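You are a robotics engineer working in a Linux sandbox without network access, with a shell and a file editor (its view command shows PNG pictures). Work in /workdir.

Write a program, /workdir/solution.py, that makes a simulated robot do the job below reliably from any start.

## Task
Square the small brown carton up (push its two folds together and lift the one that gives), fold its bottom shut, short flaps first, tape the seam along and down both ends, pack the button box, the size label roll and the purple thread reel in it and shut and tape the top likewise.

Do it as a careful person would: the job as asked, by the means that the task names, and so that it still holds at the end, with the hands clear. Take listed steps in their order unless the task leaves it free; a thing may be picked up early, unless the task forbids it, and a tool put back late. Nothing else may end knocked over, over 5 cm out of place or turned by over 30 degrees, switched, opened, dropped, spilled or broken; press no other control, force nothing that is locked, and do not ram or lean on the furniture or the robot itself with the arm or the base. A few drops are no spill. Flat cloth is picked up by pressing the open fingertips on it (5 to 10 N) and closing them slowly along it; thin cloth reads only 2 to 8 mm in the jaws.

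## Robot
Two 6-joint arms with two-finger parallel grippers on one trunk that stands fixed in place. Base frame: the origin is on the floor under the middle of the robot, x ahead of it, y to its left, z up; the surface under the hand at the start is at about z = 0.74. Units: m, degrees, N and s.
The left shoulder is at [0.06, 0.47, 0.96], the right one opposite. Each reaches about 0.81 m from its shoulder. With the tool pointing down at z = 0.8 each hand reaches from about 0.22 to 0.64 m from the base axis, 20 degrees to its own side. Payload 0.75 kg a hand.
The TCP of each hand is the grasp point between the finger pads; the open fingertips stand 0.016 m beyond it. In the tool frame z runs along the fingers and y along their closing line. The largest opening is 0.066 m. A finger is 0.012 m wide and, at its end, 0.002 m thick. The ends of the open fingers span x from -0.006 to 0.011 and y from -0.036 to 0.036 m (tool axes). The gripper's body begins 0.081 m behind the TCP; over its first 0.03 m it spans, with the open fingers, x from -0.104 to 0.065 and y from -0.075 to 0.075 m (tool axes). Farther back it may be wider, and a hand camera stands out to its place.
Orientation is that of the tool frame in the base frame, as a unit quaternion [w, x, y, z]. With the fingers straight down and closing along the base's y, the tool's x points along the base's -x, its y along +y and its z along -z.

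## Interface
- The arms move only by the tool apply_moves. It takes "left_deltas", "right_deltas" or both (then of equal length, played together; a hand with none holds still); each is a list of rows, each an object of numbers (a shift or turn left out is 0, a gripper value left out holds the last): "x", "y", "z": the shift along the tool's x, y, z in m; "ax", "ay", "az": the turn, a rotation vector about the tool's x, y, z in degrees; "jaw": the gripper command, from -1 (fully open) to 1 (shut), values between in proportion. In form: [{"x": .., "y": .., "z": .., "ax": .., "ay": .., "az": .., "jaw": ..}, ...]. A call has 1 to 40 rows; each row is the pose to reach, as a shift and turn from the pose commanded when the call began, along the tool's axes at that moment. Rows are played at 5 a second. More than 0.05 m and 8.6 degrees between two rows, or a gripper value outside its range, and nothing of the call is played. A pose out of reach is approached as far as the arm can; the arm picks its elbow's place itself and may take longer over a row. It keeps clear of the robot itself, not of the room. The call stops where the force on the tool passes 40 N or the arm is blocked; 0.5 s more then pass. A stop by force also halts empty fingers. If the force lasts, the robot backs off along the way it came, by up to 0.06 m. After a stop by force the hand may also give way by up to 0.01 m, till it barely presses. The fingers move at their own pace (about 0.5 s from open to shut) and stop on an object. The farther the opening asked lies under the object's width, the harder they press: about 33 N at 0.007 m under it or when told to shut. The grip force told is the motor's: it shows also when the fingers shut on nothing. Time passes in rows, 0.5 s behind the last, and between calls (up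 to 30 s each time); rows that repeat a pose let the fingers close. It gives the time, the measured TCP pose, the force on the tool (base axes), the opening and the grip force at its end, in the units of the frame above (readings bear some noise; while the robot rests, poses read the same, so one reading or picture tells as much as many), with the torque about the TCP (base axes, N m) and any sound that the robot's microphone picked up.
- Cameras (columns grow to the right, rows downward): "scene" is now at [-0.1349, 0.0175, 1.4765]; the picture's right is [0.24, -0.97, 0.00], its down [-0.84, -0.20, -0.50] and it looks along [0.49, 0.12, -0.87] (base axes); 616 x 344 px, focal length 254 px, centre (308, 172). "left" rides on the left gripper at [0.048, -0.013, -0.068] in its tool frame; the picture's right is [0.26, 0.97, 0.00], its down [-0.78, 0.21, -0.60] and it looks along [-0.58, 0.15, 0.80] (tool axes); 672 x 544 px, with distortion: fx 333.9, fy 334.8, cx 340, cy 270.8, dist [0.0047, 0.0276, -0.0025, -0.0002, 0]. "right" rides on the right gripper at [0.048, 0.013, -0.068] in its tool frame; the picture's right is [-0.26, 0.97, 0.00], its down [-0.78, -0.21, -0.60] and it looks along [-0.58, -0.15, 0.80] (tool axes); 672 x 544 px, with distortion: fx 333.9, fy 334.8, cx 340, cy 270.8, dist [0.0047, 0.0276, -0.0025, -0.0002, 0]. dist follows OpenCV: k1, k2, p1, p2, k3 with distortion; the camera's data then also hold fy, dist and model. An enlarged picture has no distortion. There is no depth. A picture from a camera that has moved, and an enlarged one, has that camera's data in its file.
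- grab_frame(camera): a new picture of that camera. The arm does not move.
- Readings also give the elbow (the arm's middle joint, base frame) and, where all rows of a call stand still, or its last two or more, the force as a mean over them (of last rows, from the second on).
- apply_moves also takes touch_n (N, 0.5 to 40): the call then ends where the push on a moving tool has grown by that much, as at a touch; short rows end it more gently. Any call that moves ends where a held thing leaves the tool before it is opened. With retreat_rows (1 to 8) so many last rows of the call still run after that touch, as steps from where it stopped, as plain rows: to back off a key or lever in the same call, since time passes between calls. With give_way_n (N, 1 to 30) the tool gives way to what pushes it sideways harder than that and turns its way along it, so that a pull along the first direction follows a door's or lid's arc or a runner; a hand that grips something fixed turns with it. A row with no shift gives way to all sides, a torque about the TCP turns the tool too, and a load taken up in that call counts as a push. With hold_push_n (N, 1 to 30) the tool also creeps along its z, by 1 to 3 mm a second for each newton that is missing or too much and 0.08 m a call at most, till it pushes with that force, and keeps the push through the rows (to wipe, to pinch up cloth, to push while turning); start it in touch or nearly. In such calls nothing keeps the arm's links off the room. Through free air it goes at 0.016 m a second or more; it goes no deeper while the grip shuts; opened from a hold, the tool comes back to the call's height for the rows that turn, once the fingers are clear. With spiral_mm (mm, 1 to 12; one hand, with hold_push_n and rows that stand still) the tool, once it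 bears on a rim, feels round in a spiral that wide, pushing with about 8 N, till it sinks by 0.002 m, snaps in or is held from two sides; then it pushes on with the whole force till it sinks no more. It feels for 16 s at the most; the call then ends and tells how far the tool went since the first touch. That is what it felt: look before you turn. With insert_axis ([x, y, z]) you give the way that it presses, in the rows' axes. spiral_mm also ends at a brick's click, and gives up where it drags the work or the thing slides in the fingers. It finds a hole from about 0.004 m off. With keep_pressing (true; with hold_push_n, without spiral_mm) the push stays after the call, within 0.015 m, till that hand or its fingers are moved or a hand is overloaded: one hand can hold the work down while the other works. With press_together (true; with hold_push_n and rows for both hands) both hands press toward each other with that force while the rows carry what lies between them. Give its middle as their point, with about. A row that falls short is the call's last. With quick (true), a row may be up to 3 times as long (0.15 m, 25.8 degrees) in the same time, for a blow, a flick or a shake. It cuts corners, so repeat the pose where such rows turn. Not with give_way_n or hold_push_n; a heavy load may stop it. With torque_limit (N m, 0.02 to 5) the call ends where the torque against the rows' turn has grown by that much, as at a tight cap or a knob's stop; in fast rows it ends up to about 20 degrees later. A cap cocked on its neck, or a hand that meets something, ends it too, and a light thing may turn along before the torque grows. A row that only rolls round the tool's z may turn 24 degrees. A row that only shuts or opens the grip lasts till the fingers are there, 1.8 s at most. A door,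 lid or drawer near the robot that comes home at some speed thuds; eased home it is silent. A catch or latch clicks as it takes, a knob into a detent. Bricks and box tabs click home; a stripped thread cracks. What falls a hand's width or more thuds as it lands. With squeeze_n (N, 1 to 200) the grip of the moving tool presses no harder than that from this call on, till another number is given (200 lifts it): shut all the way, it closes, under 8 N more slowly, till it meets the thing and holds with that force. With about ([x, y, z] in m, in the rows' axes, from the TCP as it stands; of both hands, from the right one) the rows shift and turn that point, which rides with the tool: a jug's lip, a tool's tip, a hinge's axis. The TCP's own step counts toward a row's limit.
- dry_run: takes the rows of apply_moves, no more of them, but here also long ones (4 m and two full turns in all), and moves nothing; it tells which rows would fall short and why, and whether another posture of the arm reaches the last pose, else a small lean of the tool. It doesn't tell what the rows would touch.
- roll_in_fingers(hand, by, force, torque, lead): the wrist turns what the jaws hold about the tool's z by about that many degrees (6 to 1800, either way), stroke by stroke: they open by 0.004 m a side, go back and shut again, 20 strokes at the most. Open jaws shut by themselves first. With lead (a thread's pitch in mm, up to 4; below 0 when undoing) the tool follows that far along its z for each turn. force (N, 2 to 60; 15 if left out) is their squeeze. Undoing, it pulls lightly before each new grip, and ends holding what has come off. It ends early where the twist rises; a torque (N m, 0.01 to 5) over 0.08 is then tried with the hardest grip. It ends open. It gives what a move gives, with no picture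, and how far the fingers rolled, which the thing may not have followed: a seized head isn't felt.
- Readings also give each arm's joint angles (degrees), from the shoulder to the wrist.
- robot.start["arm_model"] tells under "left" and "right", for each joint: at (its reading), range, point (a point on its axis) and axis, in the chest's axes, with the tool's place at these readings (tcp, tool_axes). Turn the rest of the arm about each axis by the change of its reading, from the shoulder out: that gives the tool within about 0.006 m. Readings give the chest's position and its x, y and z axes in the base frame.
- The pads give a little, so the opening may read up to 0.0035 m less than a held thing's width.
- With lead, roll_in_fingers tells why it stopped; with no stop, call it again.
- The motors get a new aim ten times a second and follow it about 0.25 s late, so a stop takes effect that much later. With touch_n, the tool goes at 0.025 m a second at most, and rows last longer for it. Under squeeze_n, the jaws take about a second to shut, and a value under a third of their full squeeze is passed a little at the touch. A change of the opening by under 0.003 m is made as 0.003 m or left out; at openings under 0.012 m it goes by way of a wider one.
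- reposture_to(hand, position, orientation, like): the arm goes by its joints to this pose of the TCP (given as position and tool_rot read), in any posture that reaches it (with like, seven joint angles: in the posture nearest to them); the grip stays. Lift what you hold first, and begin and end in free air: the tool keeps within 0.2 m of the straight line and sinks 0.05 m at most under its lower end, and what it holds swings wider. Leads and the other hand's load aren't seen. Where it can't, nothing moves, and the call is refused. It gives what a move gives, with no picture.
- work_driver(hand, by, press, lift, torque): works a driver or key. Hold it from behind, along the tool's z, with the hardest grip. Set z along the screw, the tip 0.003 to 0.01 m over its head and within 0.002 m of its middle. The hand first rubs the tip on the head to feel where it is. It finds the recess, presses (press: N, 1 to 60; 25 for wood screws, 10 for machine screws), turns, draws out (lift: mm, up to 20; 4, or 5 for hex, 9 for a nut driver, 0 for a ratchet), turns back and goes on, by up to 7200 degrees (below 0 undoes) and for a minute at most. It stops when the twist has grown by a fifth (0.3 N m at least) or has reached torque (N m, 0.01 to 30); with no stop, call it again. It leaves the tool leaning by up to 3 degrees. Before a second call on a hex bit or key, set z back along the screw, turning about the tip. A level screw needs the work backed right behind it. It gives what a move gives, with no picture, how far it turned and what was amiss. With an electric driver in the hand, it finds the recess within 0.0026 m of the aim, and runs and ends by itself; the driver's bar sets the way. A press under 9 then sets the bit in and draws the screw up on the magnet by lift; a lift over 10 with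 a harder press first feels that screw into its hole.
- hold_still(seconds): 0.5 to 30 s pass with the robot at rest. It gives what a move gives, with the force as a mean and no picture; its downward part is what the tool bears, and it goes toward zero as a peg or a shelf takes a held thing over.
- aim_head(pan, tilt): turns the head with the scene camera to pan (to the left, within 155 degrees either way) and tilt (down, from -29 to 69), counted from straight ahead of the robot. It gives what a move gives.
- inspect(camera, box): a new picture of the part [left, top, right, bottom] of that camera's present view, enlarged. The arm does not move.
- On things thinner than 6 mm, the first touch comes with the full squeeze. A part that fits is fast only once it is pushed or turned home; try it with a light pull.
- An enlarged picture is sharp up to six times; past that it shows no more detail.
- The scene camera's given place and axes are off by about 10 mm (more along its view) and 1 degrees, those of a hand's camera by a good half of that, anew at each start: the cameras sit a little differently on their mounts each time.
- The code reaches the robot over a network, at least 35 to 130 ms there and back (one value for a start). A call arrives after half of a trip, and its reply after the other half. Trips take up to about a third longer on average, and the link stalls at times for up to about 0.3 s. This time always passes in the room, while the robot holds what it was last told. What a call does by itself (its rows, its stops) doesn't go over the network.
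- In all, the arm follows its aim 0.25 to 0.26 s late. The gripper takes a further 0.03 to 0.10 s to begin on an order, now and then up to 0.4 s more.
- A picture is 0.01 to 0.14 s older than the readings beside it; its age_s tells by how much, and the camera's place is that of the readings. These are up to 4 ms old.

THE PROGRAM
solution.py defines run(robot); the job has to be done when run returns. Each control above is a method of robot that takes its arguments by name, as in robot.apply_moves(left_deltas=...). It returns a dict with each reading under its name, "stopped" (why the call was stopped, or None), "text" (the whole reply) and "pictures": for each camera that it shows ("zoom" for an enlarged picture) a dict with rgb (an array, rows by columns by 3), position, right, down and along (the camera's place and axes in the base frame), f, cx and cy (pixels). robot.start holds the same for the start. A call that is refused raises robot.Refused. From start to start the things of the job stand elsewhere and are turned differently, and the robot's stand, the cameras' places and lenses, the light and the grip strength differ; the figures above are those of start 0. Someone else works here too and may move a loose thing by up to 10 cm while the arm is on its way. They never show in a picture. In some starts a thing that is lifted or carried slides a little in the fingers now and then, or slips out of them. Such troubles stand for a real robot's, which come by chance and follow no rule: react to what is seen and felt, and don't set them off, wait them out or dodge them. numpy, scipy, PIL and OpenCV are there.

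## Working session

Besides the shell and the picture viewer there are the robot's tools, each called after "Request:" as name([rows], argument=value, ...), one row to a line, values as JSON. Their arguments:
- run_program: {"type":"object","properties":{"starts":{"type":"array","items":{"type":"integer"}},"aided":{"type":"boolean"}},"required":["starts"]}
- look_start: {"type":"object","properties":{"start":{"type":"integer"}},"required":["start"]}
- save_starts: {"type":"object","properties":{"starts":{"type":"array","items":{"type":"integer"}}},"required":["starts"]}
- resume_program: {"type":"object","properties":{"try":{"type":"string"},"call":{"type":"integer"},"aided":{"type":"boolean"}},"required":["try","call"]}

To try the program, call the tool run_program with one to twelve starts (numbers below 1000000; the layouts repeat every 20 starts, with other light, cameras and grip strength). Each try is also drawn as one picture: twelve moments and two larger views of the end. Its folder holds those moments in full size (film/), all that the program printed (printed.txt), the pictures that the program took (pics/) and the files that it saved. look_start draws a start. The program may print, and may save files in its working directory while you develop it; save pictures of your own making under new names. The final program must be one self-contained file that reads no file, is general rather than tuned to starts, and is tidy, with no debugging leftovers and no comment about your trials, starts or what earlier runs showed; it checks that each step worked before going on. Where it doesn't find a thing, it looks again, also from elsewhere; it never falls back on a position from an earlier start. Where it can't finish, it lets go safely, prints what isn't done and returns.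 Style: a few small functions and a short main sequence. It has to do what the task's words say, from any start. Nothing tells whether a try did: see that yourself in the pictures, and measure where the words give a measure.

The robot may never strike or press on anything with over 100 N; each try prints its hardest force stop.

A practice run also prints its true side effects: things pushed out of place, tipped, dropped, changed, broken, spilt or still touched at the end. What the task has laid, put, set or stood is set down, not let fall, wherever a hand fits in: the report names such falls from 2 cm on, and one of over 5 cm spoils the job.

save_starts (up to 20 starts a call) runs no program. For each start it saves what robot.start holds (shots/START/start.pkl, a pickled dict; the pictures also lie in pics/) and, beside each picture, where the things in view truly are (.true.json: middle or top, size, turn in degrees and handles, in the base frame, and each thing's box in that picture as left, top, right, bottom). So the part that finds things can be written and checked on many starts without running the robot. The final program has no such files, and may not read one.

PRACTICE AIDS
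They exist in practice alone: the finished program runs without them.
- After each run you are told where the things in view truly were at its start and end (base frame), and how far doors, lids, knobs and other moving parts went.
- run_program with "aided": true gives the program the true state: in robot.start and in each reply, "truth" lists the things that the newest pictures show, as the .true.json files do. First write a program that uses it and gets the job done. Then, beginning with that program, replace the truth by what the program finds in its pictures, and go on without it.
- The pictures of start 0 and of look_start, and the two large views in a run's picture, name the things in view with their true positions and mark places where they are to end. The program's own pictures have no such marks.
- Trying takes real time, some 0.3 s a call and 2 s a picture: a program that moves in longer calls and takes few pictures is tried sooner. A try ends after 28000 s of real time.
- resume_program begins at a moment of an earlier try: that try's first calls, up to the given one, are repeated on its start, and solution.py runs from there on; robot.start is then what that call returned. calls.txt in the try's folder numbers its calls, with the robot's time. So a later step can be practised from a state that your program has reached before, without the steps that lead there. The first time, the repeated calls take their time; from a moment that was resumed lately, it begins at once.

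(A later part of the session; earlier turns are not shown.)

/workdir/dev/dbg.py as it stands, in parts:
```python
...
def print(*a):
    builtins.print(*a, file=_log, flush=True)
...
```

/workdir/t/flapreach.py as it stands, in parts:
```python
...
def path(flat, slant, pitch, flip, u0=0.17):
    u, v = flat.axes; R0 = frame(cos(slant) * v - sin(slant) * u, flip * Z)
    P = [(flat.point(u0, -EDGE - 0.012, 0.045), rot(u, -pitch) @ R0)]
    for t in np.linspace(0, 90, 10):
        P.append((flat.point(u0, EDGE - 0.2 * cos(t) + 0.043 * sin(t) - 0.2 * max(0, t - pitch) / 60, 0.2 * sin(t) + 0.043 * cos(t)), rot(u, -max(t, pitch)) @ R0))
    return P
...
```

Request:
run_program(starts=[240,241,242,243,244,245,246,247,248,249], aided=false)

```text
start 240: the program ran to its end; ended at 1468 s after 582 calls; force stops 0; side effects: none; picture: runs/120_start240/film.png
truly, at the start (base frame, m): small brown carton middle [0.434, -0.113, 0.742], turned -102.0 degrees; button box middle [0.364, 0.104, 0.756], turned 82.0 degrees; small brown carton inside top [0.392, -0.104, 0.808], turned -102.0 degrees; size label roll middle [0.465, 0.052, 0.755], turned 161.0 degrees; purple thread reel middle [0.444, 0.179, 0.769], turned -99.0 degrees; small brown carton back bottom flap middle [0.326, -0.223, 0.75], turned to 0.0 degrees (shut 90.0, open 0.0); small brown carton back wall middle [0.406, -0.24, 0.75], turned to 178.0 degrees (shut 90.0, open 0.0); green thumb knob middle [0.399, 0.26, 0.757], turned -90.0 degrees; small brown carton left bottom flap middle [0.364, -0.067, 0.748], turned to 0.0 degrees (shut 90.0, open 0.0); small brown carton back top flap middle [0.485, -0.258, 0.75], turned to 0.0 degrees (shut 90.0, open 0.0); blue thumb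 knob middle [0.451, 0.26, 0.757], turned -90.0 degrees; small brown carton front bottom flap middle [0.354, -0.096, 0.742], turned to 0.0 degrees (shut 90.0, open 0.0); small brown carton left wall middle [0.44, -0.084, 0.748], turned to 2.0 degrees (shut 90.0, open 0.0); tension spring middle [0.399, 0.31, 0.757], turned -90.0 degrees; yellow thumb knob middle [0.503, 0.26, 0.757], turned -90.0 degrees; small brown carton front top flap middle [0.513, -0.131, 0.742], turned to 0.0 degrees (shut 90.0, open 0.0)
truly, at the end (base frame, m): small brown carton middle [0.425, -0.062, 0.79], turned -34.0 degrees; button box middle [0.361, -0.078, 0.763], turned 58.0 degrees; small brown carton inside top [0.388, -0.118, 0.748], turned -34.0 degrees; size label roll middle [0.443, -0.107, 0.762], turned 161.0 degrees; purple thread reel middle [0.372, -0.147, 0.772], turned -49.0 degrees; tension spring middle [0.399, 0.31, 0.757], turned -90.0 degrees; green thumb knob middle [0.399, 0.26, 0.757], turned -90.0 degrees; tension spring middle [0.451, 0.31, 0.757], turned -90.0 degrees; eyelet bar middle [0.412, 0.49, 0.75], turned -88.0 degrees; blue thumb knob middle [0.451, 0.26, 0.757], turned -90.0 degrees; yellow t-shirt middle [0.486, -0.657, 0.763], its own corners (two of the hem, then the upper outer ends) [[0.397, -0.677, 0.742], [0.467, -0.736, 0.755], [0.542, -0.745, 0.751], [0.451, -0.556, 0.741]], the middle of its top edge [0.593, -0.69, 0.754], 24% lying open; spring peg board middle [0.477, 0.285, 0.747], turned -90.0 degrees; red tape gun middle [0.49, -0.443, 0.769], turned -8.0 degrees; yellow thumb knob middle [0.503, 0.26, 0.757], turned -90.0 degrees; tension spring middle [0.555, 0.31, 0.757], turned -90.0 degrees; red thumb knob middle [0.555, 0.26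, 0.757], turned -90.0 degrees
truly, parts that move: small brown carton back bottom flap turns from 90 (shut) to 0 (open) degrees: 0 at the start, -3.3 to 90.4 on the way, 90 at the end; small brown carton back wall turns from 90 (shut) to 0 (open) degrees: 178 at the start, 48.4 to 178 on the way, 92.8 at the end; small brown carton left bottom flap turns from 90 (shut) to 0 (open) degrees: 0 at the start, -0.9 to 143.8 on the way, 89.6 at the end; small brown carton back top flap turns from 90 (shut) to 0 (open) degrees: 0 at the start, -1.4 to 90.4 on the way, 88.9 at the end; small brown carton front bottom flap turns from 90 (shut) to 0 (open) degrees: 0 at the start, -1.4 to 90.4 on the way, 90 at the end; small brown carton left wall turns from 90 (shut) to 0 (open) degrees: 2 at the start, 2 to 131.6 on the way, 87.2 at the end; small brown carton front top flap turns from 90 (shut) to 0 (open) degrees: 0 at the start, -1.5 to 90.4 on the way, 90.4 at the end; small brown carton left top flap turns from 90 (shut) to 0 (open) degrees: 0 at the start, -0.8 to 144.4 on the way, 90 at the end
The carton is packed and taped.

start 241: the program ran to its end; ended at 1596 s after 614 calls; force stops 0; side effects: none; picture: runs/120_start241/film.png
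truly, at the start (base frame, m): small brown carton middle [0.378, -0.118, 0.742], turned -87.0 degrees; button box middle [0.283, 0.024, 0.756], turned 83.0 degrees; small brown carton inside top [0.336, -0.12, 0.808], turned -87.0 degrees; size label roll middle [0.378, 0.09, 0.755], turned 88.0 degrees; purple thread reel middle [0.532, 0.101, 0.769], turned 134.0 degrees; green thumb knob middle [0.349, 0.21, 0.757], turned -90.0 degrees; blue thumb knob middle [0.401, 0.21, 0.757], turned -90.0 degrees; tension spring middle [0.349, 0.26, 0.757], turned -90.0 degrees; yellow thumb knob middle [0.453, 0.21, 0.757], turned -90.0 degrees; tension spring middle [0.401, 0.26, 0.757], turned -90.0 degrees; spring peg board middle [0.427, 0.235, 0.747], turned -90.0 degrees; tension spring middle [0.453, 0.26, 0.757], turned -90.0 degrees; red thumb knob middle [0.505, 0.21, 0.757], turned -90.0 degrees; small brown carton back wall middle [0.386, -0.247, 0.75], turned to 178.0 degrees (shut 90.0, open 0.0); small brown carton back bottom flap middle [0.305, -0.252, 0.75], turned to 0.0 degrees (shut 90.0, open 0.0); tension spring middle [0.505, 0.26, 0.757], turned -90.0 degrees
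truly, at the end (base frame, m): small brown carton middle [0.404, -0.105, 0.79], turned -38.0 degrees; button box middle [0.338, -0.116, 0.763], turned 54.0 degrees; size label roll middle [0.407, -0.147, 0.762], turned 55.0 degrees; purple thread reel middle [0.349, -0.193, 0.772], turned -171.0 degrees; tension spring middle [0.349, 0.26, 0.757], turned -90.0 degrees; eyelet bar middle [0.362, 0.44, 0.75], turned -88.0 degrees; tension spring middle [0.401, 0.26, 0.757], turned -90.0 degrees; green thumb knob middle [0.349, 0.21, 0.757], turned -90.0 degrees; blue thumb knob middle [0.401, 0.21, 0.757], turned -90.0 degrees; tension spring middle [0.453, 0.26, 0.757], turned -90.0 degrees; spring peg board middle [0.427, 0.235, 0.747], turned -90.0 degrees; yellow t-shirt middle [0.436, -0.707, 0.763], its own corners (two of the hem, then the upper outer ends) [[0.347, -0.727, 0.742], [0.417, -0.786, 0.755], [0.492, -0.795, 0.751], [0.401, -0.606, 0.741]], the middle of its top edge [0.543, -0.74, 0.754], 24% lying open; yellow thumb knob middle [0.453, 0.21, 0.757], turned -90.0 degrees; red tape gun middle [0.505, -0.479, 0.769], turned -2.0 degrees; tension spring middle [0.505, 0.26, 0.757], turned -90.0 degrees; red thumb knob middle [0.505, 0.21, 0.757], turned -90.0 degrees
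truly, parts that move: small brown carton back wall turns from 90 (shut) to 0 (open) degrees: 178 at the start, 47.6 to 178 on the way, 91.7 at the end; small brown carton back bottom flap turns from 90 (shut) to 0 (open) degrees: 0 at the start, -1.3 to 90.4 on the way, 90 at the end; small brown carton back top flap turns from 90 (shut) to 0 (open) degrees: 0 at the start, -1.5 to 90.4 on the way, 89.3 at the end; small brown carton left wall turns from 90 (shut) to 0 (open) degrees: 2 at the start, 2 to 132.4 on the way, 88.3 at the end; small brown carton left top flap turns from 90 (shut) to 0 (open) degrees: 0 at the start, -0.3 to 140.3 on the way, 90 at the end; small brown carton left bottom flap turns from 90 (shut) to 0 (open) degrees: 0 at the start, -0.5 to 140.5 on the way, 89.6 at the end; small brown carton front top flap turns from 90 (shut) to 0 (open) degrees: 0 at the start, -1.5 to 90.4 on the way, 90.4 at the end; small brown carton front bottom flap turns from 90 (shut) to 0 (open) degrees: 0 at the start, -1.4 to 90.4 on the way, 90 at the end
The carton is packed and taped.

start 242: the program ran to its end; ended at 1574 s after 625 calls; force stops 0; side effects: none; picture: runs/120_start242/film.png
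truly, at the start (base frame, m): small brown carton middle [0.354, -0.058, 0.742], turned -89.0 degrees; button box middle [0.325, 0.137, 0.756], turned -84.0 degrees; small brown carton inside top [0.312, -0.059, 0.808], turned -89.0 degrees; size label roll middle [0.445, 0.086, 0.755], turned -168.0 degrees; purple thread reel middle [0.485, 0.166, 0.769], turned -140.0 degrees; small brown carton left wall middle [0.353, -0.028, 0.748], turned to 2.0 degrees (shut 90.0, open 0.0); small brown carton left bottom flap middle [0.276, -0.029, 0.748], turned to 0.0 degrees (shut 90.0, open 0.0); small brown carton back wall middle [0.357, -0.188, 0.75], turned to 178.0 degrees (shut 90.0, open 0.0); small brown carton front bottom flap middle [0.272, -0.06, 0.742], turned to 0.0 degrees (shut 90.0, open 0.0); small brown carton back bottom flap middle [0.275, -0.19, 0.75], turned to 0.0 degrees (shut 90.0, open 0.0); small brown carton left top flap middle [0.43, -0.026, 0.748], turned to 0.0 degrees (shut 90.0, open 0.0); small brown carton front top flap middle [0.435, -0.056, 0.742], turned to 0.0 degrees (shut 90.0, open 0.0); small brown carton back top flap middle [0.438, -0.186, 0.75], turned to 0.0 degrees (shut 90.0, open 0.0); green thumb knob middle [0.349, 0.31, 0.757], turned -90.0 degrees; blue thumb knob middle [0.401, 0.31, 0.757], turned -90.0 degrees; yellow thumb knob middle [0.453, 0.31, 0.757], turned -90.0 degrees
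truly, at the end (base frame, m): small brown carton middle [0.4, -0.061, 0.79], turned -36.0 degrees; button box middle [0.336, -0.077, 0.763], turned -125.0 degrees; small brown carton inside top [0.361, -0.115, 0.748], turned -36.0 degrees; size label roll middle [0.408, -0.1, 0.762], turned -176.0 degrees; purple thread reel middle [0.349, -0.152, 0.772], turned -1.0 degrees; tension spring middle [0.349, 0.36, 0.757], turned -90.0 degrees; green thumb knob middle [0.349, 0.31, 0.757], turned -90.0 degrees; tension spring middle [0.401, 0.36, 0.757], turned -90.0 degrees; blue thumb knob middle [0.401, 0.31, 0.757], turned -90.0 degrees; yellow t-shirt middle [0.436, -0.607, 0.763], its own corners (two of the hem, then the upper outer ends) [[0.347, -0.627, 0.742], [0.417, -0.686, 0.755], [0.491, -0.695, 0.751], [0.401, -0.506, 0.741]], the middle of its top edge [0.543, -0.64, 0.754], 24% lying open; spring peg board middle [0.427, 0.335, 0.747], turned -90.0 degrees; yellow thumb knob middle [0.453, 0.31, 0.757], turned -90.0 degrees; eyelet bar middle [0.362, 0.54, 0.75], turned -88.0 degrees; tension spring middle [0.505, 0.36, 0.757], turned -90.0 degrees; red thumb knob middle [0.505, 0.31, 0.757], turned -90.0 degrees; red tape gun middle [0.508, -0.377, 0.769], turned 7.0 degrees
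truly, parts that move: small brown carton left wall turns from 90 (shut) to 0 (open) degrees: 2 at the start, 2 to 131.9 on the way, 88.1 at the end; small brown carton left bottom flap turns from 90 (shut) to 0 (open) degrees: 0 at the start, -1.1 to 145.5 on the way, 89.6 at the end; small brown carton back wall turns from 90 (shut) to 0 (open) degrees: 178 at the start, 48.1 to 178 on the way, 91.9 at the end; small brown carton front bottom flap turns from 90 (shut) to 0 (open) degrees: 0 at the start, -1.4 to 90.4 on the way, 90 at the end; small brown carton back bottom flap turns from 90 (shut) to 0 (open) degrees: 0 at the start, -2.6 to 90.4 on the way, 90 at the end; small brown carton left top flap turns from 90 (shut) to 0 (open) degrees: 0 at the start, -0.2 to 141.6 on the way, 90.1 at the end; small brown carton front top flap turns from 90 (shut) to 0 (open) degrees: 0 at the start, -1.2 to 90.4 on the way, 90.4 at the end; small brown carton back top flap turns from 90 (shut) to 0 (open) degrees: 0 at the start, -2.3 to 90.4 on the way, 89.1 at the end
The carton is packed and taped.

start 243: the program ran to its end; ended at 1658 s after 631 calls; force stops 0; side effects: none; picture: runs/120_start243/film.png
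truly, at the start (base frame, m): small brown carton middle [0.347, -0.129, 0.742], turned -100.0 degrees; button box middle [0.437, 0.13, 0.756], turned 27.0 degrees; small brown carton inside top [0.306, -0.122, 0.808], turned -100.0 degrees; size label roll middle [0.311, 0.056, 0.755], turned 44.0 degrees; purple thread reel middle [0.454, 0.02, 0.769], turned 68.0 degrees; green thumb knob middle [0.349, 0.21, 0.757], turned -90.0 degrees; blue thumb knob middle [0.401, 0.21, 0.757], turned -90.0 degrees; yellow thumb knob middle [0.453, 0.21, 0.757], turned -90.0 degrees; small brown carton left wall middle [0.352, -0.1, 0.748], turned to 2.0 degrees (shut 90.0, open 0.0); small brown carton left bottom flap middle [0.276, -0.087, 0.748], turned to 0.0 degrees (shut 90.0, open 0.0); tension spring middle [0.349, 0.26, 0.757], turned -90.0 degrees; tension spring middle [0.401, 0.26, 0.757], turned -90.0 degrees; spring peg board middle [0.427, 0.235, 0.747], turned -90.0 degrees; small brown carton left top flap middle [0.429, -0.112, 0.748], turned to 0.0 degrees (shut 90.0, open 0.0); red thumb knob middle [0.505, 0.21, 0.757], turned -90.0 degrees; tension spring middle [0.453, 0.26, 0.757], turned -90.0 degrees
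truly, at the end (base frame, m): small brown carton middle [0.413, -0.117, 0.79], turned -36.0 degrees; button box middle [0.352, -0.13, 0.763], turned -129.0 degrees; size label roll middle [0.423, -0.168, 0.762], turned -28.0 degrees; purple thread reel middle [0.361, -0.208, 0.774], turned -89.0 degrees; tension spring middle [0.349, 0.26, 0.757], turned -90.0 degrees; eyelet bar middle [0.362, 0.44, 0.75], turned -88.0 degrees; tension spring middle [0.401, 0.26, 0.757], turned -90.0 degrees; green thumb knob middle [0.349, 0.21, 0.757], turned -90.0 degrees; blue thumb knob middle [0.401, 0.21, 0.757], turned -90.0 degrees; tension spring middle [0.453, 0.26, 0.757], turned -90.0 degrees; red tape gun middle [0.464, -0.485, 0.769], turned 9.0 degrees; spring peg board middle [0.427, 0.235, 0.747], turned -90.0 degrees; yellow t-shirt middle [0.436, -0.707, 0.763], its own corners (two of the hem, then the upper outer ends) [[0.347, -0.727, 0.742], [0.417, -0.786, 0.755], [0.491, -0.795, 0.751], [0.401, -0.606, 0.741]], the middle of its top edge [0.543, -0.74, 0.754], 24% lying open; yellow thumb knob middle [0.453, 0.21, 0.757], turned -90.0 degrees; red thumb knob middle [0.505, 0.21, 0.757], turned -90.0 degrees; small brown carton back top flap middle [0.357, -0.201, 0.838], turned to 89.3 degrees (shut 90.0, open 0.0)
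truly, parts that move: small brown carton left wall turns from 90 (shut) to 0 (open) degrees: 2 at the start, 2 to 132.6 on the way, 88.3 at the end; small brown carton left bottom flap turns from 90 (shut) to 0 (open) degrees: 0 at the start, -0.7 to 141.7 on the way, 89.6 at the end; small brown carton left top flap turns from 90 (shut) to 0 (open) degrees: 0 at the start, -0.3 to 143.1 on the way, 90 at the end; small brown carton back wall turns from 90 (shut) to 0 (open) degrees: 178 at the start, 47.4 to 178 on the way, 91.7 at the end; small brown carton back top flap turns from 90 (shut) to 0 (open) degrees: 0 at the start, -1.2 to 90.4 on the way, 89.3 at the end; small brown carton back bottom flap turns from 90 (shut) to 0 (open) degrees: 0 at the start, -1.4 to 90.4 on the way, 90 at the end; small brown carton front top flap turns from 90 (shut) to 0 (open) degrees: 0 at the start, -1.4 to 90.4 on the way, 90.4 at the end; small brown carton front bottom flap turns from 90 (shut) to 0 (open) degrees: 0 at the start, -1.4 to 90.4 on the way, 90 at the end
The carton is packed and taped.

start 244: the program ran to its end; ended at 1451 s after 561 calls; force stops 0; side effects: none; picture: runs/120_start244/film.png
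truly, at the start (base frame, m): small brown carton middle [0.355, -0.106, 0.742], turned -96.0 degrees; button box middle [0.285, 0.063, 0.756], turned -98.0 degrees; small brown carton inside top [0.313, -0.101, 0.808], turned -96.0 degrees; size label roll middle [0.39, 0.07, 0.755], turned 93.0 degrees; purple thread reel middle [0.518, 0.094, 0.769], turned -23.0 degrees; small brown carton back top flap middle [0.423, -0.243, 0.75], turned to 0.0 degrees (shut 90.0, open 0.0); carton leaflet middle [0.603, -0.179, 0.873], turned -91.0 degrees; small brown carton back wall middle [0.342, -0.235, 0.75], turned to 178.0 degrees (shut 90.0, open 0.0); red tape gun middle [0.444, -0.5, 0.769], turned -9.0 degrees; small brown carton front top flap middle [0.436, -0.114, 0.742], turned to 0.0 degrees (shut 90.0, open 0.0); small brown carton back bottom flap middle [0.261, -0.226, 0.75], turned to 0.0 degrees (shut 90.0, open 0.0); small brown carton left top flap middle [0.435, -0.084, 0.748], turned to 0.0 degrees (shut 90.0, open 0.0); small brown carton left wall middle [0.358, -0.076, 0.748], turned to 2.0 degrees (shut 90.0, open 0.0); small brown carton left bottom flap middle [0.281, -0.068, 0.748], turned to 0.0 degrees (shut 90.0, open 0.0); green thumb knob middle [0.349, 0.21, 0.757], turned -90.0 degrees; small brown carton front bottom flap middle [0.274, -0.097, 0.742], turned to 0.0 degrees (shut 90.0, open 0.0)
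truly, at the end (base frame, m): small brown carton middle [0.385, -0.072, 0.79], turned -37.0 degrees; button box middle [0.322, -0.082, 0.763], turned -133.0 degrees; small brown carton inside top [0.345, -0.125, 0.748], turned -37.0 degrees; size label roll middle [0.396, -0.118, 0.762], turned 56.0 degrees; purple thread reel middle [0.327, -0.159, 0.772], turned 124.0 degrees; tension spring middle [0.349, 0.26, 0.757], turned -90.0 degrees; eyelet bar middle [0.362, 0.44, 0.75], turned -88.0 degrees; tension spring middle [0.401, 0.26, 0.757], turned -90.0 degrees; green thumb knob middle [0.349, 0.21, 0.757], turned -90.0 degrees; red tape gun middle [0.437, -0.507, 0.769], turned -11.0 degrees; blue thumb knob middle [0.401, 0.21, 0.757], turned -90.0 degrees; tension spring middle [0.453, 0.26, 0.757], turned -90.0 degrees; spring peg board middle [0.427, 0.235, 0.747], turned -90.0 degrees; yellow thumb knob middle [0.453, 0.21, 0.757], turned -90.0 degrees; yellow t-shirt middle [0.436, -0.707, 0.763], its own corners (two of the hem, then the upper outer ends) [[0.347, -0.727, 0.742], [0.417, -0.786, 0.755], [0.491, -0.795, 0.751], [0.401, -0.606, 0.741]], the middle of its top edge [0.543, -0.74, 0.754], 24% lying open; tension spring middle [0.505, 0.26, 0.757], turned -90.0 degrees
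truly, parts that move: small brown carton back top flap turns from 90 (shut) to 0 (open) degrees: 0 at the start, -1.5 to 90.4 on the way, 89.9 at the end; small brown carton back wall turns from 90 (shut) to 0 (open) degrees: 178 at the start, 47.2 to 178 on the way, 90.1 at the end; small brown carton front top flap turns from 90 (shut) to 0 (open) degrees: 0 at the start, -1.8 to 90.4 on the way, 90.4 at the end; small brown carton back bottom flap turns from 90 (shut) to 0 (open) degrees: 0 at the start, -1.5 to 90.4 on the way, 90 at the end; small brown carton left top flap turns from 90 (shut) to 0 (open) degrees: 0 at the start, -0.7 to 142.4 on the way, 90.5 at the end; small brown carton left wall turns from 90 (shut) to 0 (open) degrees: 2 at the start, 2 to 132.8 on the way, 89.9 at the end; small brown carton left bottom flap turns from 90 (shut) to 0 (open) degrees: 0 at the start, -1.3 to 144.2 on the way, 89.7 at the end; small brown carton front bottom flap turns from 90 (shut) to 0 (open) degrees: 0 at the start, -1.4 to 90.4 on the way, 90 at the end
The carton is packed and taped.

start 245: the program ran to its end; ended at 1535 s after 593 calls; force stops 0; side effects: none; picture: runs/120_start245/film.png
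truly, at the start (base frame, m): small brown carton middle [0.392, -0.161, 0.742], turned -92.0 degrees; button box middle [0.299, -0.001, 0.756], turned -90.0 degrees; small brown carton inside top [0.35, -0.16, 0.808], turned -92.0 degrees; size label roll middle [0.407, 0.067, 0.755], turned 43.0 degrees; purple thread reel middle [0.492, 0.034, 0.769], turned 34.0 degrees; small brown carton back wall middle [0.388, -0.291, 0.75], turned to 178.0 degrees (shut 90.0, open 0.0); small brown carton back bottom flap middle [0.307, -0.288, 0.75], turned to 0.0 degrees (shut 90.0, open 0.0); small brown carton back top flap middle [0.47, -0.293, 0.75], turned to 0.0 degrees (shut 90.0, open 0.0); small brown carton left wall middle [0.393, -0.131, 0.748], turned to 2.0 degrees (shut 90.0, open 0.0); small brown carton front bottom flap middle [0.311, -0.159, 0.742], turned to 0.0 degrees (shut 90.0, open 0.0); small brown carton left bottom flap middle [0.316, -0.129, 0.748], turned to 0.0 degrees (shut 90.0, open 0.0); small brown carton front top flap middle [0.473, -0.163, 0.742], turned to 0.0 degrees (shut 90.0, open 0.0); small brown carton left top flap middle [0.47, -0.133, 0.748], turned to 0.0 degrees (shut 90.0, open 0.0); carton leaflet middle [0.636, -0.16, 0.873], turned -90.0 degrees; red tape gun middle [0.431, -0.475, 0.769], turned 5.0 degrees; green thumb knob middle [0.349, 0.21, 0.757], turned -90.0 degrees
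truly, at the end (base frame, m): small brown carton middle [0.338, -0.247, 0.79], turned 146.0 degrees; button box middle [0.351, -0.146, 0.763], turned -124.0 degrees; small brown carton inside top [0.376, -0.192, 0.748], turned 146.0 degrees; size label roll middle [0.424, -0.184, 0.762], turned 18.0 degrees; purple thread reel middle [0.36, -0.22, 0.772], turned -142.0 degrees; tension spring middle [0.349, 0.26, 0.757], turned -90.0 degrees; eyelet bar middle [0.362, 0.44, 0.75], turned -88.0 degrees; tension spring middle [0.401, 0.26, 0.757], turned -90.0 degrees; green thumb knob middle [0.349, 0.21, 0.757], turned -90.0 degrees; red tape gun middle [0.44, -0.475, 0.769], turned 5.0 degrees; blue thumb knob middle [0.401, 0.21, 0.757], turned -90.0 degrees; tension spring middle [0.453, 0.26, 0.757], turned -90.0 degrees; spring peg board middle [0.427, 0.235, 0.747], turned -90.0 degrees; yellow t-shirt middle [0.436, -0.707, 0.763], its own corners (two of the hem, then the upper outer ends) [[0.347, -0.727, 0.742], [0.417, -0.786, 0.755], [0.491, -0.795, 0.751], [0.401, -0.606, 0.741]], the middle of its top edge [0.543, -0.74, 0.754], 24% lying open; yellow thumb knob middle [0.453, 0.21, 0.757], turned -90.0 degrees; small brown carton front top flap middle [0.357, -0.22, 0.838], turned to 90.2 degrees (shut 90.0, open 0.0)
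truly, parts that move: small brown carton back wall turns from 90 (shut) to 0 (open) degrees: 178 at the start, 46.8 to 178 on the way, 91.8 at the end; small brown carton back bottom flap turns from 90 (shut) to 0 (open) degrees: 0 at the start, -2.2 to 90.5 on the way, 90 at the end; small brown carton back top flap turns from 90 (shut) to 0 (open) degrees: 0 at the start, -3 to 90.5 on the way, 90.5 at the end; small brown carton left wall turns from 90 (shut) to 0 (open) degrees: 2 at the start, 2 to 133.2 on the way, 88.2 at the end; small brown carton front bottom flap turns from 90 (shut) to 0 (open) degrees: 0 at the start, -0.7 to 90.4 on the way, 90 at the end; small brown carton left bottom flap turns from 90 (shut) to 0 (open) degrees: 0 at the start, 0 to 146.7 on the way, 89.7 at the end; small brown carton front top flap turns from 90 (shut) to 0 (open) degrees: 0 at the start, -1.8 to 90.6 on the way, 90.2 at the end; small brown carton left top flap turns from 90 (shut) to 0 (open) degrees: 0 at the start, -1.4 to 145.2 on the way, 91.2 at the end
The carton is packed and taped.

start 246: the program ran to its end; ended at 1530 s after 606 calls; force stops 0; side effects: none; picture: runs/120_start246/film.png
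truly, at the start (base frame, m): small brown carton middle [0.477, -0.115, 0.742], turned -90.0 degrees; button box middle [0.369, 0.05, 0.756], turned -152.0 degrees; small brown carton inside top [0.435, -0.115, 0.808], turned -90.0 degrees; size label roll middle [0.498, 0.131, 0.755], turned 73.0 degrees; purple thread reel middle [0.507, 0.04, 0.769], turned -40.0 degrees; green thumb knob middle [0.449, 0.21, 0.757], turned -90.0 degrees; small brown carton left bottom flap middle [0.4, -0.085, 0.748], turned to 0.0 degrees (shut 90.0, open 0.0); small brown carton back bottom flap middle [0.396, -0.245, 0.75], turned to 0.0 degrees (shut 90.0, open 0.0); blue thumb knob middle [0.501, 0.21, 0.757], turned -90.0 degrees; tension spring middle [0.449, 0.26, 0.757], turned -90.0 degrees; small brown carton front bottom flap middle [0.396, -0.115, 0.742], turned to 0.0 degrees (shut 90.0, open 0.0); small brown carton left wall middle [0.477, -0.085, 0.748], turned to 2.0 degrees (shut 90.0, open 0.0); tension spring middle [0.501, 0.26, 0.757], turned -90.0 degrees; yellow thumb knob middle [0.553, 0.21, 0.757], turned -90.0 degrees; small brown carton back wall middle [0.477, -0.245, 0.75], turned to 178.0 degrees (shut 90.0, open 0.0); spring peg board middle [0.527, 0.235, 0.747], turned -90.0 degrees
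truly, at the end (base frame, m): small brown carton middle [0.441, -0.074, 0.79], turned -30.0 degrees; button box middle [0.378, -0.099, 0.763], turned -122.0 degrees; small brown carton inside top [0.408, -0.132, 0.748], turned -30.0 degrees; size label roll middle [0.459, -0.119, 0.762], turned 17.0 degrees; purple thread reel middle [0.397, -0.162, 0.772], turned 155.0 degrees; tension spring middle [0.449, 0.26, 0.757], turned -90.0 degrees; eyelet bar middle [0.462, 0.44, 0.75], turned -88.0 degrees; green thumb knob middle [0.449, 0.21, 0.757], turned -90.0 degrees; tension spring middle [0.501, 0.26, 0.757], turned -90.0 degrees; blue thumb knob middle [0.501, 0.21, 0.757], turned -90.0 degrees; red tape gun middle [0.534, -0.455, 0.769], turned 11.0 degrees; spring peg board middle [0.527, 0.235, 0.747], turned -90.0 degrees; tension spring middle [0.553, 0.26, 0.757], turned -90.0 degrees
truly, parts that move: small brown carton left bottom flap turns from 90 (shut) to 0 (open) degrees: 0 at the start, -0.8 to 145 on the way, 89.7 at the end; small brown carton back bottom flap turns from 90 (shut) to 0 (open) degrees: 0 at the start, -3.4 to 90.4 on the way, 90 at the end; small brown carton front bottom flap turns from 90 (shut) to 0 (open) degrees: 0 at the start, -1.4 to 90.4 on the way, 90 at the end; small brown carton left wall turns from 90 (shut) to 0 (open) degrees: 2 at the start, 2 to 134.1 on the way, 90 at the end; small brown carton back wall turns from 90 (shut) to 0 (open) degrees: 178 at the start, 45.9 to 178 on the way, 90 at the end; small brown carton right bottom flap turns from 90 (shut) to 0 (open) degrees: -0 at the start, -0.1 to 144.3 on the way, 89.6 at the end; small brown carton back top flap turns from 90 (shut) to 0 (open) degrees: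 0 at the start, -1.3 to 90.4 on the way, 89 at the end; small brown carton left top flap turns from 90 (shut) to 0 (open) degrees: 0 at the start, -0.7 to 144.2 on the way, 90.1 at the end
The carton is packed and taped.

start 247: the program ran to its end; ended at 1634 s after 641 calls; force stops 0; side effects: none; picture: runs/120_start247/film.png
truly, at the start (base frame, m): small brown carton middle [0.427, 0.035, 0.742], turned -90.0 degrees; button box middle [0.323, 0.178, 0.756], turned 143.0 degrees; small brown carton inside top [0.385, 0.035, 0.808], turned -90.0 degrees; size label roll middle [0.447, 0.23, 0.755], turned -90.0 degrees; purple thread reel middle [0.593, 0.256, 0.769], turned 13.0 degrees; green thumb knob middle [0.399, 0.36, 0.757], turned -90.0 degrees; blue thumb knob middle [0.451, 0.36, 0.757], turned -90.0 degrees; tension spring middle [0.399, 0.41, 0.757], turned -90.0 degrees; tension spring middle [0.451, 0.41, 0.757], turned -90.0 degrees; yellow thumb knob middle [0.503, 0.36, 0.757], turned -90.0 degrees; tension spring middle [0.503, 0.41, 0.757], turned -90.0 degrees; spring peg board middle [0.477, 0.385, 0.747], turned -90.0 degrees; red thumb knob middle [0.555, 0.36, 0.757], turned -90.0 degrees; tension spring middle [0.555, 0.41, 0.757], turned -90.0 degrees; small brown carton back bottom flap middle [0.346, -0.095, 0.75], turned to 0.0 degrees (shut 90.0, open 0.0); small brown carton front bottom flap middle [0.346, 0.035, 0.742], turned to 0.0 degrees (shut 90.0, open 0.0)
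truly, at the end (base frame, m): small brown carton middle [0.435, -0.062, 0.79], turned -36.0 degrees; size label roll middle [0.449, -0.111, 0.762], turned 117.0 degrees; green thumb knob middle [0.399, 0.36, 0.757], turned -90.0 degrees; tension spring middle [0.399, 0.41, 0.757], turned -90.0 degrees; blue thumb knob middle [0.451, 0.36, 0.757], turned -90.0 degrees; tension spring middle [0.451, 0.41, 0.757], turned -90.0 degrees; yellow t-shirt middle [0.486, -0.557, 0.763], its own corners (two of the hem, then the upper outer ends) [[0.397, -0.577, 0.742], [0.467, -0.636, 0.755], [0.541, -0.645, 0.751], [0.451, -0.456, 0.741]], the middle of its top edge [0.593, -0.59, 0.754], 24% lying open; spring peg board middle [0.477, 0.385, 0.747], turned -90.0 degrees; yellow thumb knob middle [0.503, 0.36, 0.757], turned -90.0 degrees; tension spring middle [0.503, 0.41, 0.757], turned -90.0 degrees; eyelet bar middle [0.412, 0.59, 0.75], turned -88.0 degrees; red thumb knob middle [0.555, 0.36, 0.757], turned -90.0 degrees; tension spring middle [0.555, 0.41, 0.757], turned -90.0 degrees; red tape gun middle [0.469, -0.32, 0.769], turned 7.0 degrees
truly, parts that move: small brown carton back bottom flap turns from 90 (shut) to 0 (open) degrees: 0 at the start, -3.9 to 90.4 on the way, 90 at the end; small brown carton front bottom flap turns from 90 (shut) to 0 (open) degrees: 0 at the start, -0.2 to 90.4 on the way, 90 at the end; small brown carton left bottom flap turns from 90 (shut) to 0 (open) degrees: 0 at the start, -0.4 to 145.4 on the way, 89.7 at the end; small brown carton left wall turns from 90 (shut) to 0 (open) degrees: 2 at the start, 2 to 134.7 on the way, 88.3 at the end; small brown carton left top flap turns from 90 (shut) to 0 (open) degrees: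 0 at the start, -1.2 to 143 on the way, 90.1 at the end; small brown carton front top flap turns from 90 (shut) to 0 (open) degrees: 0 at the start, -1.5 to 90.4 on the way, 90.4 at the end; small brown carton back wall turns from 90 (shut) to 0 (open) degrees: 178 at the start, 45.3 to 178 on the way, 91.7 at the end; small brown carton back top flap turns from 90 (shut) to 0 (open) degrees: 0 at the start, -0.9 to 90.4 on the way, 89.7 at the end
The carton is packed and taped.

start 248: the program ran to its end; ended at 1509 s after 600 calls; force stops 0; side effects: none; picture: runs/120_start248/film.png
truly, at the start (base frame, m): small brown carton middle [0.353, -0.155, 0.742], turned -84.0 degrees; button box middle [0.515, 0.116, 0.756], turned 68.0 degrees; small brown carton inside top [0.311, -0.159, 0.808], turned -84.0 degrees; size label roll middle [0.369, 0.072, 0.755], turned -30.0 degrees; purple thread reel middle [0.497, 0.021, 0.769], turned 119.0 degrees; green thumb knob middle [0.349, 0.21, 0.757], turned -90.0 degrees; blue thumb knob middle [0.401, 0.21, 0.757], turned -90.0 degrees; yellow thumb knob middle [0.453, 0.21, 0.757], turned -90.0 degrees; small brown carton back wall middle [0.366, -0.284, 0.75], turned to 178.0 degrees (shut 90.0, open 0.0); small brown carton left wall middle [0.35, -0.125, 0.748], turned to 2.0 degrees (shut 90.0, open 0.0); small brown carton left top flap middle [0.427, -0.117, 0.748], turned to 0.0 degrees (shut 90.0, open 0.0); small brown carton back bottom flap middle [0.285, -0.292, 0.75], turned to 0.0 degrees (shut 90.0, open 0.0); tension spring middle [0.349, 0.26, 0.757], turned -90.0 degrees; small brown carton back top flap middle [0.447, -0.276, 0.75], turned to 0.0 degrees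 (shut 90.0, open 0.0); tension spring middle [0.401, 0.26, 0.757], turned -90.0 degrees; spring peg board middle [0.427, 0.235, 0.747], turned -90.0 degrees
truly, at the end (base frame, m): small brown carton middle [0.41, -0.11, 0.79], turned -35.0 degrees; button box middle [0.352, -0.121, 0.763], turned 56.0 degrees; small brown carton inside top [0.372, -0.165, 0.748], turned -35.0 degrees; size label roll middle [0.423, -0.16, 0.762], turned -25.0 degrees; purple thread reel middle [0.361, -0.2, 0.772], turned -62.0 degrees; tension spring middle [0.349, 0.26, 0.757], turned -90.0 degrees; eyelet bar middle [0.362, 0.44, 0.75], turned -88.0 degrees; tension spring middle [0.401, 0.26, 0.757], turned -90.0 degrees; green thumb knob middle [0.349, 0.21, 0.757], turned -90.0 degrees; blue thumb knob middle [0.401, 0.21, 0.757], turned -90.0 degrees; tension spring middle [0.453, 0.26, 0.757], turned -90.0 degrees; spring peg board middle [0.427, 0.235, 0.747], turned -90.0 degrees; yellow thumb knob middle [0.453, 0.21, 0.757], turned -90.0 degrees; yellow t-shirt middle [0.436, -0.707, 0.763], its own corners (two of the hem, then the upper outer ends) [[0.347, -0.727, 0.742], [0.417, -0.786, 0.755], [0.492, -0.795, 0.751], [0.401, -0.606, 0.741]], the middle of its top edge [0.543, -0.74, 0.754], 24% lying open; tension spring middle [0.505, 0.26, 0.757], turned -90.0 degrees; red thumb knob middle [0.505, 0.21, 0.757], turned -90.0 degrees
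truly, parts that move: small brown carton back wall turns from 90 (shut) to 0 (open) degrees: 178 at the start, 46 to 178 on the way, 92.1 at the end; small brown carton left wall turns from 90 (shut) to 0 (open) degrees: 2 at the start, 2 to 134 on the way, 87.9 at the end; small brown carton left top flap turns from 90 (shut) to 0 (open) degrees: 0 at the start, -0.1 to 143.6 on the way, 90 at the end; small brown carton back bottom flap turns from 90 (shut) to 0 (open) degrees: 0 at the start, -1.3 to 90.4 on the way, 90 at the end; small brown carton back top flap turns from 90 (shut) to 0 (open) degrees: 0 at the start, -0.7 to 90.5 on the way, 89.9 at the end; small brown carton front bottom flap turns from 90 (shut) to 0 (open) degrees: 0 at the start, -1.4 to 90.4 on the way, 90 at the end; small brown carton left bottom flap turns from 90 (shut) to 0 (open) degrees: 0 at the start, -0.8 to 144.4 on the way, 89.7 at the end; small brown carton front top flap turns from 90 (shut) to 0 (open) degrees: 0 at the start, -2.5 to 90.4 on the way, 90.4 at the end
The carton is packed and taped.

start 249: the program ran to its end; ended at 1632 s after 660 calls; force stops 0; side effects: none; picture: runs/120_start249/film.png
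truly, at the start (base frame, m): small brown carton middle [0.392, -0.007, 0.742], turned -91.0 degrees; button box middle [0.338, 0.154, 0.756], turned -165.0 degrees; small brown carton inside top [0.35, -0.006, 0.808], turned -91.0 degrees; size label roll middle [0.476, 0.189, 0.755], turned 77.0 degrees; purple thread reel middle [0.55, 0.195, 0.769], turned -101.0 degrees; green thumb knob middle [0.399, 0.31, 0.757], turned -90.0 degrees; small brown carton back bottom flap middle [0.308, -0.135, 0.75], turned to 0.0 degrees (shut 90.0, open 0.0); small brown carton back wall middle [0.389, -0.137, 0.75], turned to 178.0 degrees (shut 90.0, open 0.0); small brown carton front bottom flap middle [0.311, -0.005, 0.742], turned to 0.0 degrees (shut 90.0, open 0.0); small brown carton left bottom flap middle [0.315, 0.025, 0.748], turned to 0.0 degrees (shut 90.0, open 0.0); blue thumb knob middle [0.451, 0.31, 0.757], turned -90.0 degrees; small brown carton left wall middle [0.393, 0.023, 0.748], turned to 2.0 degrees (shut 90.0, open 0.0); tension spring middle [0.399, 0.36, 0.757], turned -90.0 degrees; small brown carton back top flap middle [0.47, -0.139, 0.75], turned to 0.0 degrees (shut 90.0, open 0.0); yellow thumb knob middle [0.503, 0.31, 0.757], turned -90.0 degrees; small brown carton front top flap middle [0.473, -0.009, 0.742], turned to 0.0 degrees (shut 90.0, open 0.0)
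truly, at the end (base frame, m): small brown carton middle [0.412, -0.059, 0.79], turned -37.0 degrees; button box middle [0.353, -0.068, 0.763], turned 53.0 degrees; size label roll middle [0.422, -0.11, 0.762], turned -139.0 degrees; purple thread reel middle [0.359, -0.149, 0.772], turned 55.0 degrees; tension spring middle [0.399, 0.36, 0.757], turned -90.0 degrees; green thumb knob middle [0.399, 0.31, 0.757], turned -90.0 degrees; blue thumb knob middle [0.451, 0.31, 0.757], turned -90.0 degrees; yellow t-shirt middle [0.486, -0.607, 0.763], its own corners (two of the hem, then the upper outer ends) [[0.397, -0.627, 0.742], [0.467, -0.686, 0.755], [0.541, -0.695, 0.751], [0.451, -0.506, 0.741]], the middle of its top edge [0.593, -0.64, 0.754], 24% lying open; spring peg board middle [0.477, 0.335, 0.747], turned -90.0 degrees; red tape gun middle [0.442, -0.383, 0.769], turned 11.0 degrees; tension spring middle [0.503, 0.36, 0.757], turned -90.0 degrees; eyelet bar middle [0.412, 0.54, 0.75], turned -88.0 degrees; yellow thumb knob middle [0.503, 0.31, 0.757], turned -90.0 degrees; tension spring middle [0.555, 0.36, 0.757], turned -90.0 degrees; red thumb knob middle [0.555, 0.31, 0.757], turned -90.0 degrees
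truly, parts that move: small brown carton back bottom flap turns from 90 (shut) to 0 (open) degrees: 0 at the start, -2.3 to 90.4 on the way, 90 at the end; small brown carton back wall turns from 90 (shut) to 0 (open) degrees: 178 at the start, 47.4 to 178 on the way, 92.8 at the end; small brown carton front bottom flap turns from 90 (shut) to 0 (open) degrees: 0 at the start, -1.4 to 90.4 on the way, 90 at the end; small brown carton left bottom flap turns from 90 (shut) to 0 (open) degrees: 0 at the start, -1.3 to 144.3 on the way, 89.6 at the end; small brown carton left wall turns from 90 (shut) to 0 (open) degrees: 2 at the start, 2 to 132.6 on the way, 87.2 at the end; small brown carton back top flap turns from 90 (shut) to 0 (open) degrees: 0 at the start, -0.6 to 90.4 on the way, 89.2 at the end; small brown carton front top flap turns from 90 (shut) to 0 (open) degrees: 0 at the start, -2 to 90.4 on the way, 90.4 at the end; small brown carton left top flap turns from 90 (shut) to 0 (open) degrees: 0 at the start, -0.5 to 144.8 on the way, 90 at the end
The carton is packed and taped.
```

```bash
cd /workdir; ls runs/120_start240 runs/120_start240/film; ls runs/120_start240/pics | tail -8; cat mont.py; ls t; for s in 240 241 242 243 244 245 246 247 248 249; do echo $s $(ls runs/120_start$s/pics/*.png | wc -l); done
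```

```text
runs/120_start240:
calls.txt
film
film.png
pics
printed.txt
solution.py

runs/120_start240/film:
00_0s.png
01_36s.png
02_84s.png
03_122s.png
04_181s.png
05_316s.png
06_472s.png
07_734s.png
08_861s.png
09_1011s.png
10_1274s.png
11_1468s.png
624_zoom.json
624_zoom.png
638_zoom.json
638_zoom.png
639_zoom.json
639_zoom.png
640_zoom.json
640_zoom.png
import sys
from PIL import Image, ImageDraw
def mont(files,out,cols=2,scale=1.0):
    ims=[Image.open(f).convert('RGB') for f in files]
    ims=[im.resize((int(im.width*scale),int(im.height*scale)),Image.LANCZOS) for im in ims]
    w=max(i.width for i in ims);h=max(i.height for i in ims)
    rows=(len(ims)+cols-1)//cols
    W=Image.new('RGB',(w*cols,h*rows))
    for i,im in enumerate(ims):
        ImageDraw.Draw(im).text((3,3),files[i].split('/')[-1],fill=(255,255,0))
        W.paste(im,((i%cols)*w,(i//cols)*h))
    W.save(out)
if __name__=='__main__':
    mont(sys.argv[3:],'/tmp/m.png',int(sys.argv[1]),float(sys.argv[2]))
across.py
aside.py
back.py
box.py
box1.py
box2.py
box3.py
boxt.py
cal048.py
cmp238.py
deck.py
deck2.py
drags.py
drift.py
edge.py
far.py
find048.py
flap185.py
flapreach.py
flaps.py
flip.py
flip2.py
flip3.py
flipsearch.py
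forces.py
fric.py
gooddrop.py
goods.py
grip238.py
gun.py
gun2.py
gundrop.py
gunfit.py
gunq.py
gunv.py
hold.py
ident.py
ident2.py
ident3.py
ident4.py
jumps.py
lateral.py
lf.py
moved.py
near.py
nearq.py
ob.py
over.py
over2.py
par.py
passes.py
pic.py
reel.py
rep.py
ring2.py
size.py
stand.py
stiff.py
tapeq.py
tops.py
wedge.py
240 98
241 106
242 106
243 104
244 98
245 97
246 106
247 115
248 99
249 115
```

View /workdir/runs/120_start245/film.png

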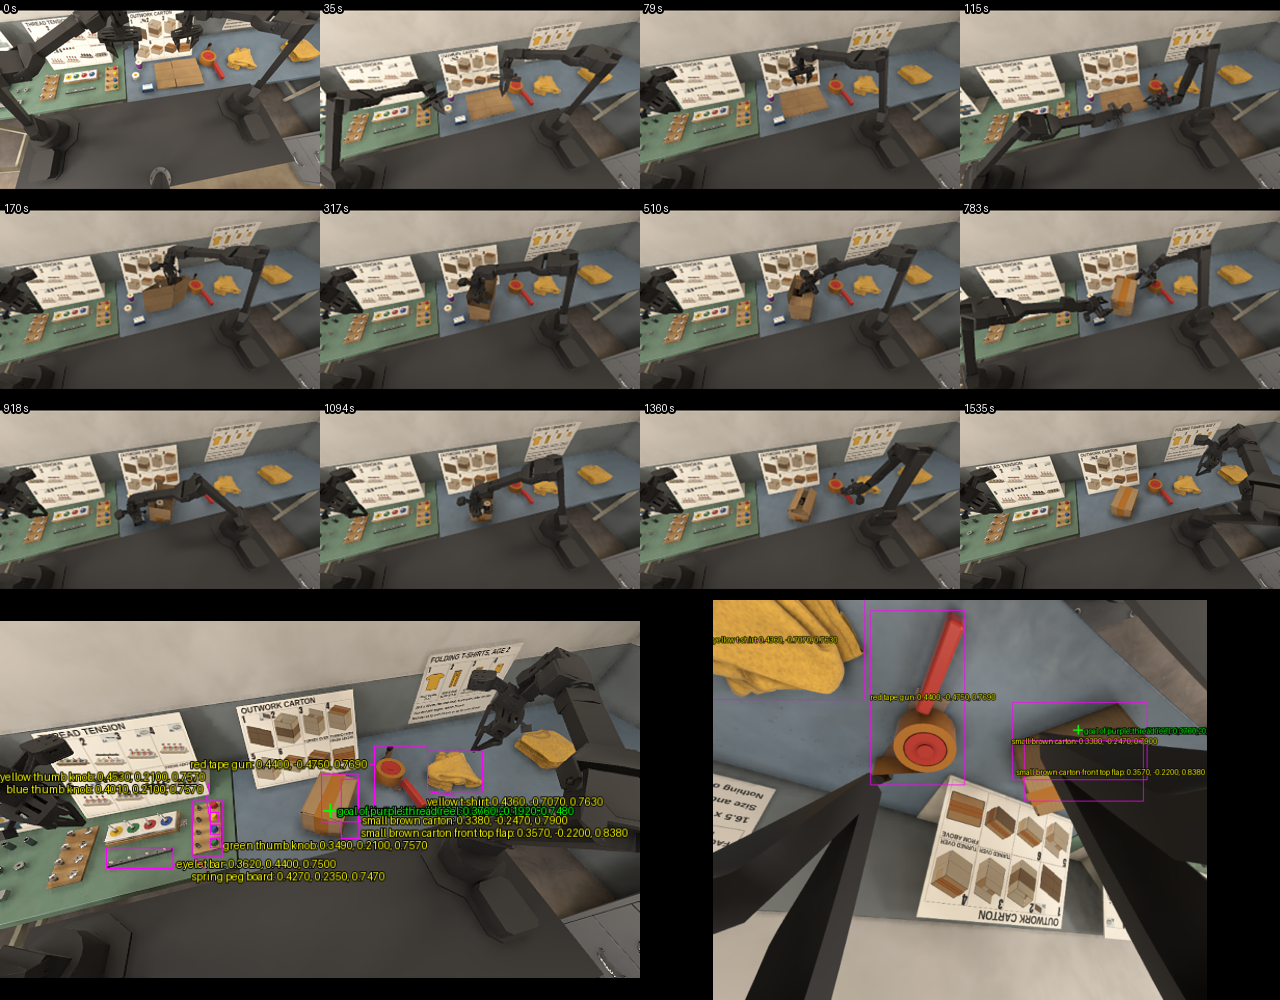

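```bash
cd /workdir && python3 - <<'E'
import glob,os
from PIL import Image, ImageDraw
ims=[]
for s in range(240,250):
    fs=sorted(glob.glob(f'runs/120_start{s}/pics/*_zoom.png'))
    im=Image.open(fs[-3]).convert('RGB'); 
    print(s,[os.path.basename(f) for f in fs[-5:]], im.size)
E
tail -12 runs/120_start240/calls.txt | cut -c1-200
```

```text
240 ['584_zoom.png', '624_zoom.png', '638_zoom.png', '639_zoom.png', '640_zoom.png'] (616, 344)
241 ['616_zoom.png', '657_zoom.png', '672_zoom.png', '673_zoom.png', '674_zoom.png'] (616, 344)
242 ['628_zoom.png', '667_zoom.png', '682_zoom.png', '683_zoom.png', '684_zoom.png'] (616, 344)
243 ['632_zoom.png', '671_zoom.png', '688_zoom.png', '689_zoom.png', '690_zoom.png'] (616, 344)
244 ['564_zoom.png', '604_zoom.png', '617_zoom.png', '618_zoom.png', '619_zoom.png'] (616, 344)
245 ['596_zoom.png', '634_zoom.png', '649_zoom.png', '650_zoom.png', '651_zoom.png'] (616, 344)
246 ['607_zoom.png', '646_zoom.png', '661_zoom.png', '662_zoom.png', '663_zoom.png'] (616, 344)
247 ['645_zoom.png', '684_zoom.png', '697_zoom.png', '698_zoom.png', '699_zoom.png'] (616, 344)
248 ['603_zoom.png', '644_zoom.png', '657_zoom.png', '658_zoom.png', '659_zoom.png'] (616, 344)
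249 ['661_zoom.png', '702_zoom.png', '717_zoom.png', '718_zoom.png', '719_zoom.png'] (616, 344)
571 1447.1 s apply_moves
572 1447.8 s apply_moves
573 1448.7 s apply_moves
574 1452.3 s apply_moves
575 1454.8 s apply_moves
576 1456.4 s apply_moves
577 1457.2 s apply_moves
578 1463.4 s apply_moves
579 1467.1 s apply_moves
580 1467.2 s inspect
581 1467.8 s inspect
582 1468.0 s inspect
```

```bash
cd /workdir && python3 - <<'E'
import glob,os
from PIL import Image, ImageDraw
W=Image.new('RGB',(5*300,2*344))
for i,s in enumerate(range(240,250)):
    fs=sorted(glob.glob(f'runs/120_start{s}/pics/*_zoom.png'))
    im=Image.open(fs[-2]).convert('RGB').crop((158,0,458,344))
    ImageDraw.Draw(im).text((3,3),str(s),fill=(255,255,0))
    W.paste(im,((i%5)*300,(i//5)*344))
W.save('/tmp/m.png')
E
```

```text
(no output)
```

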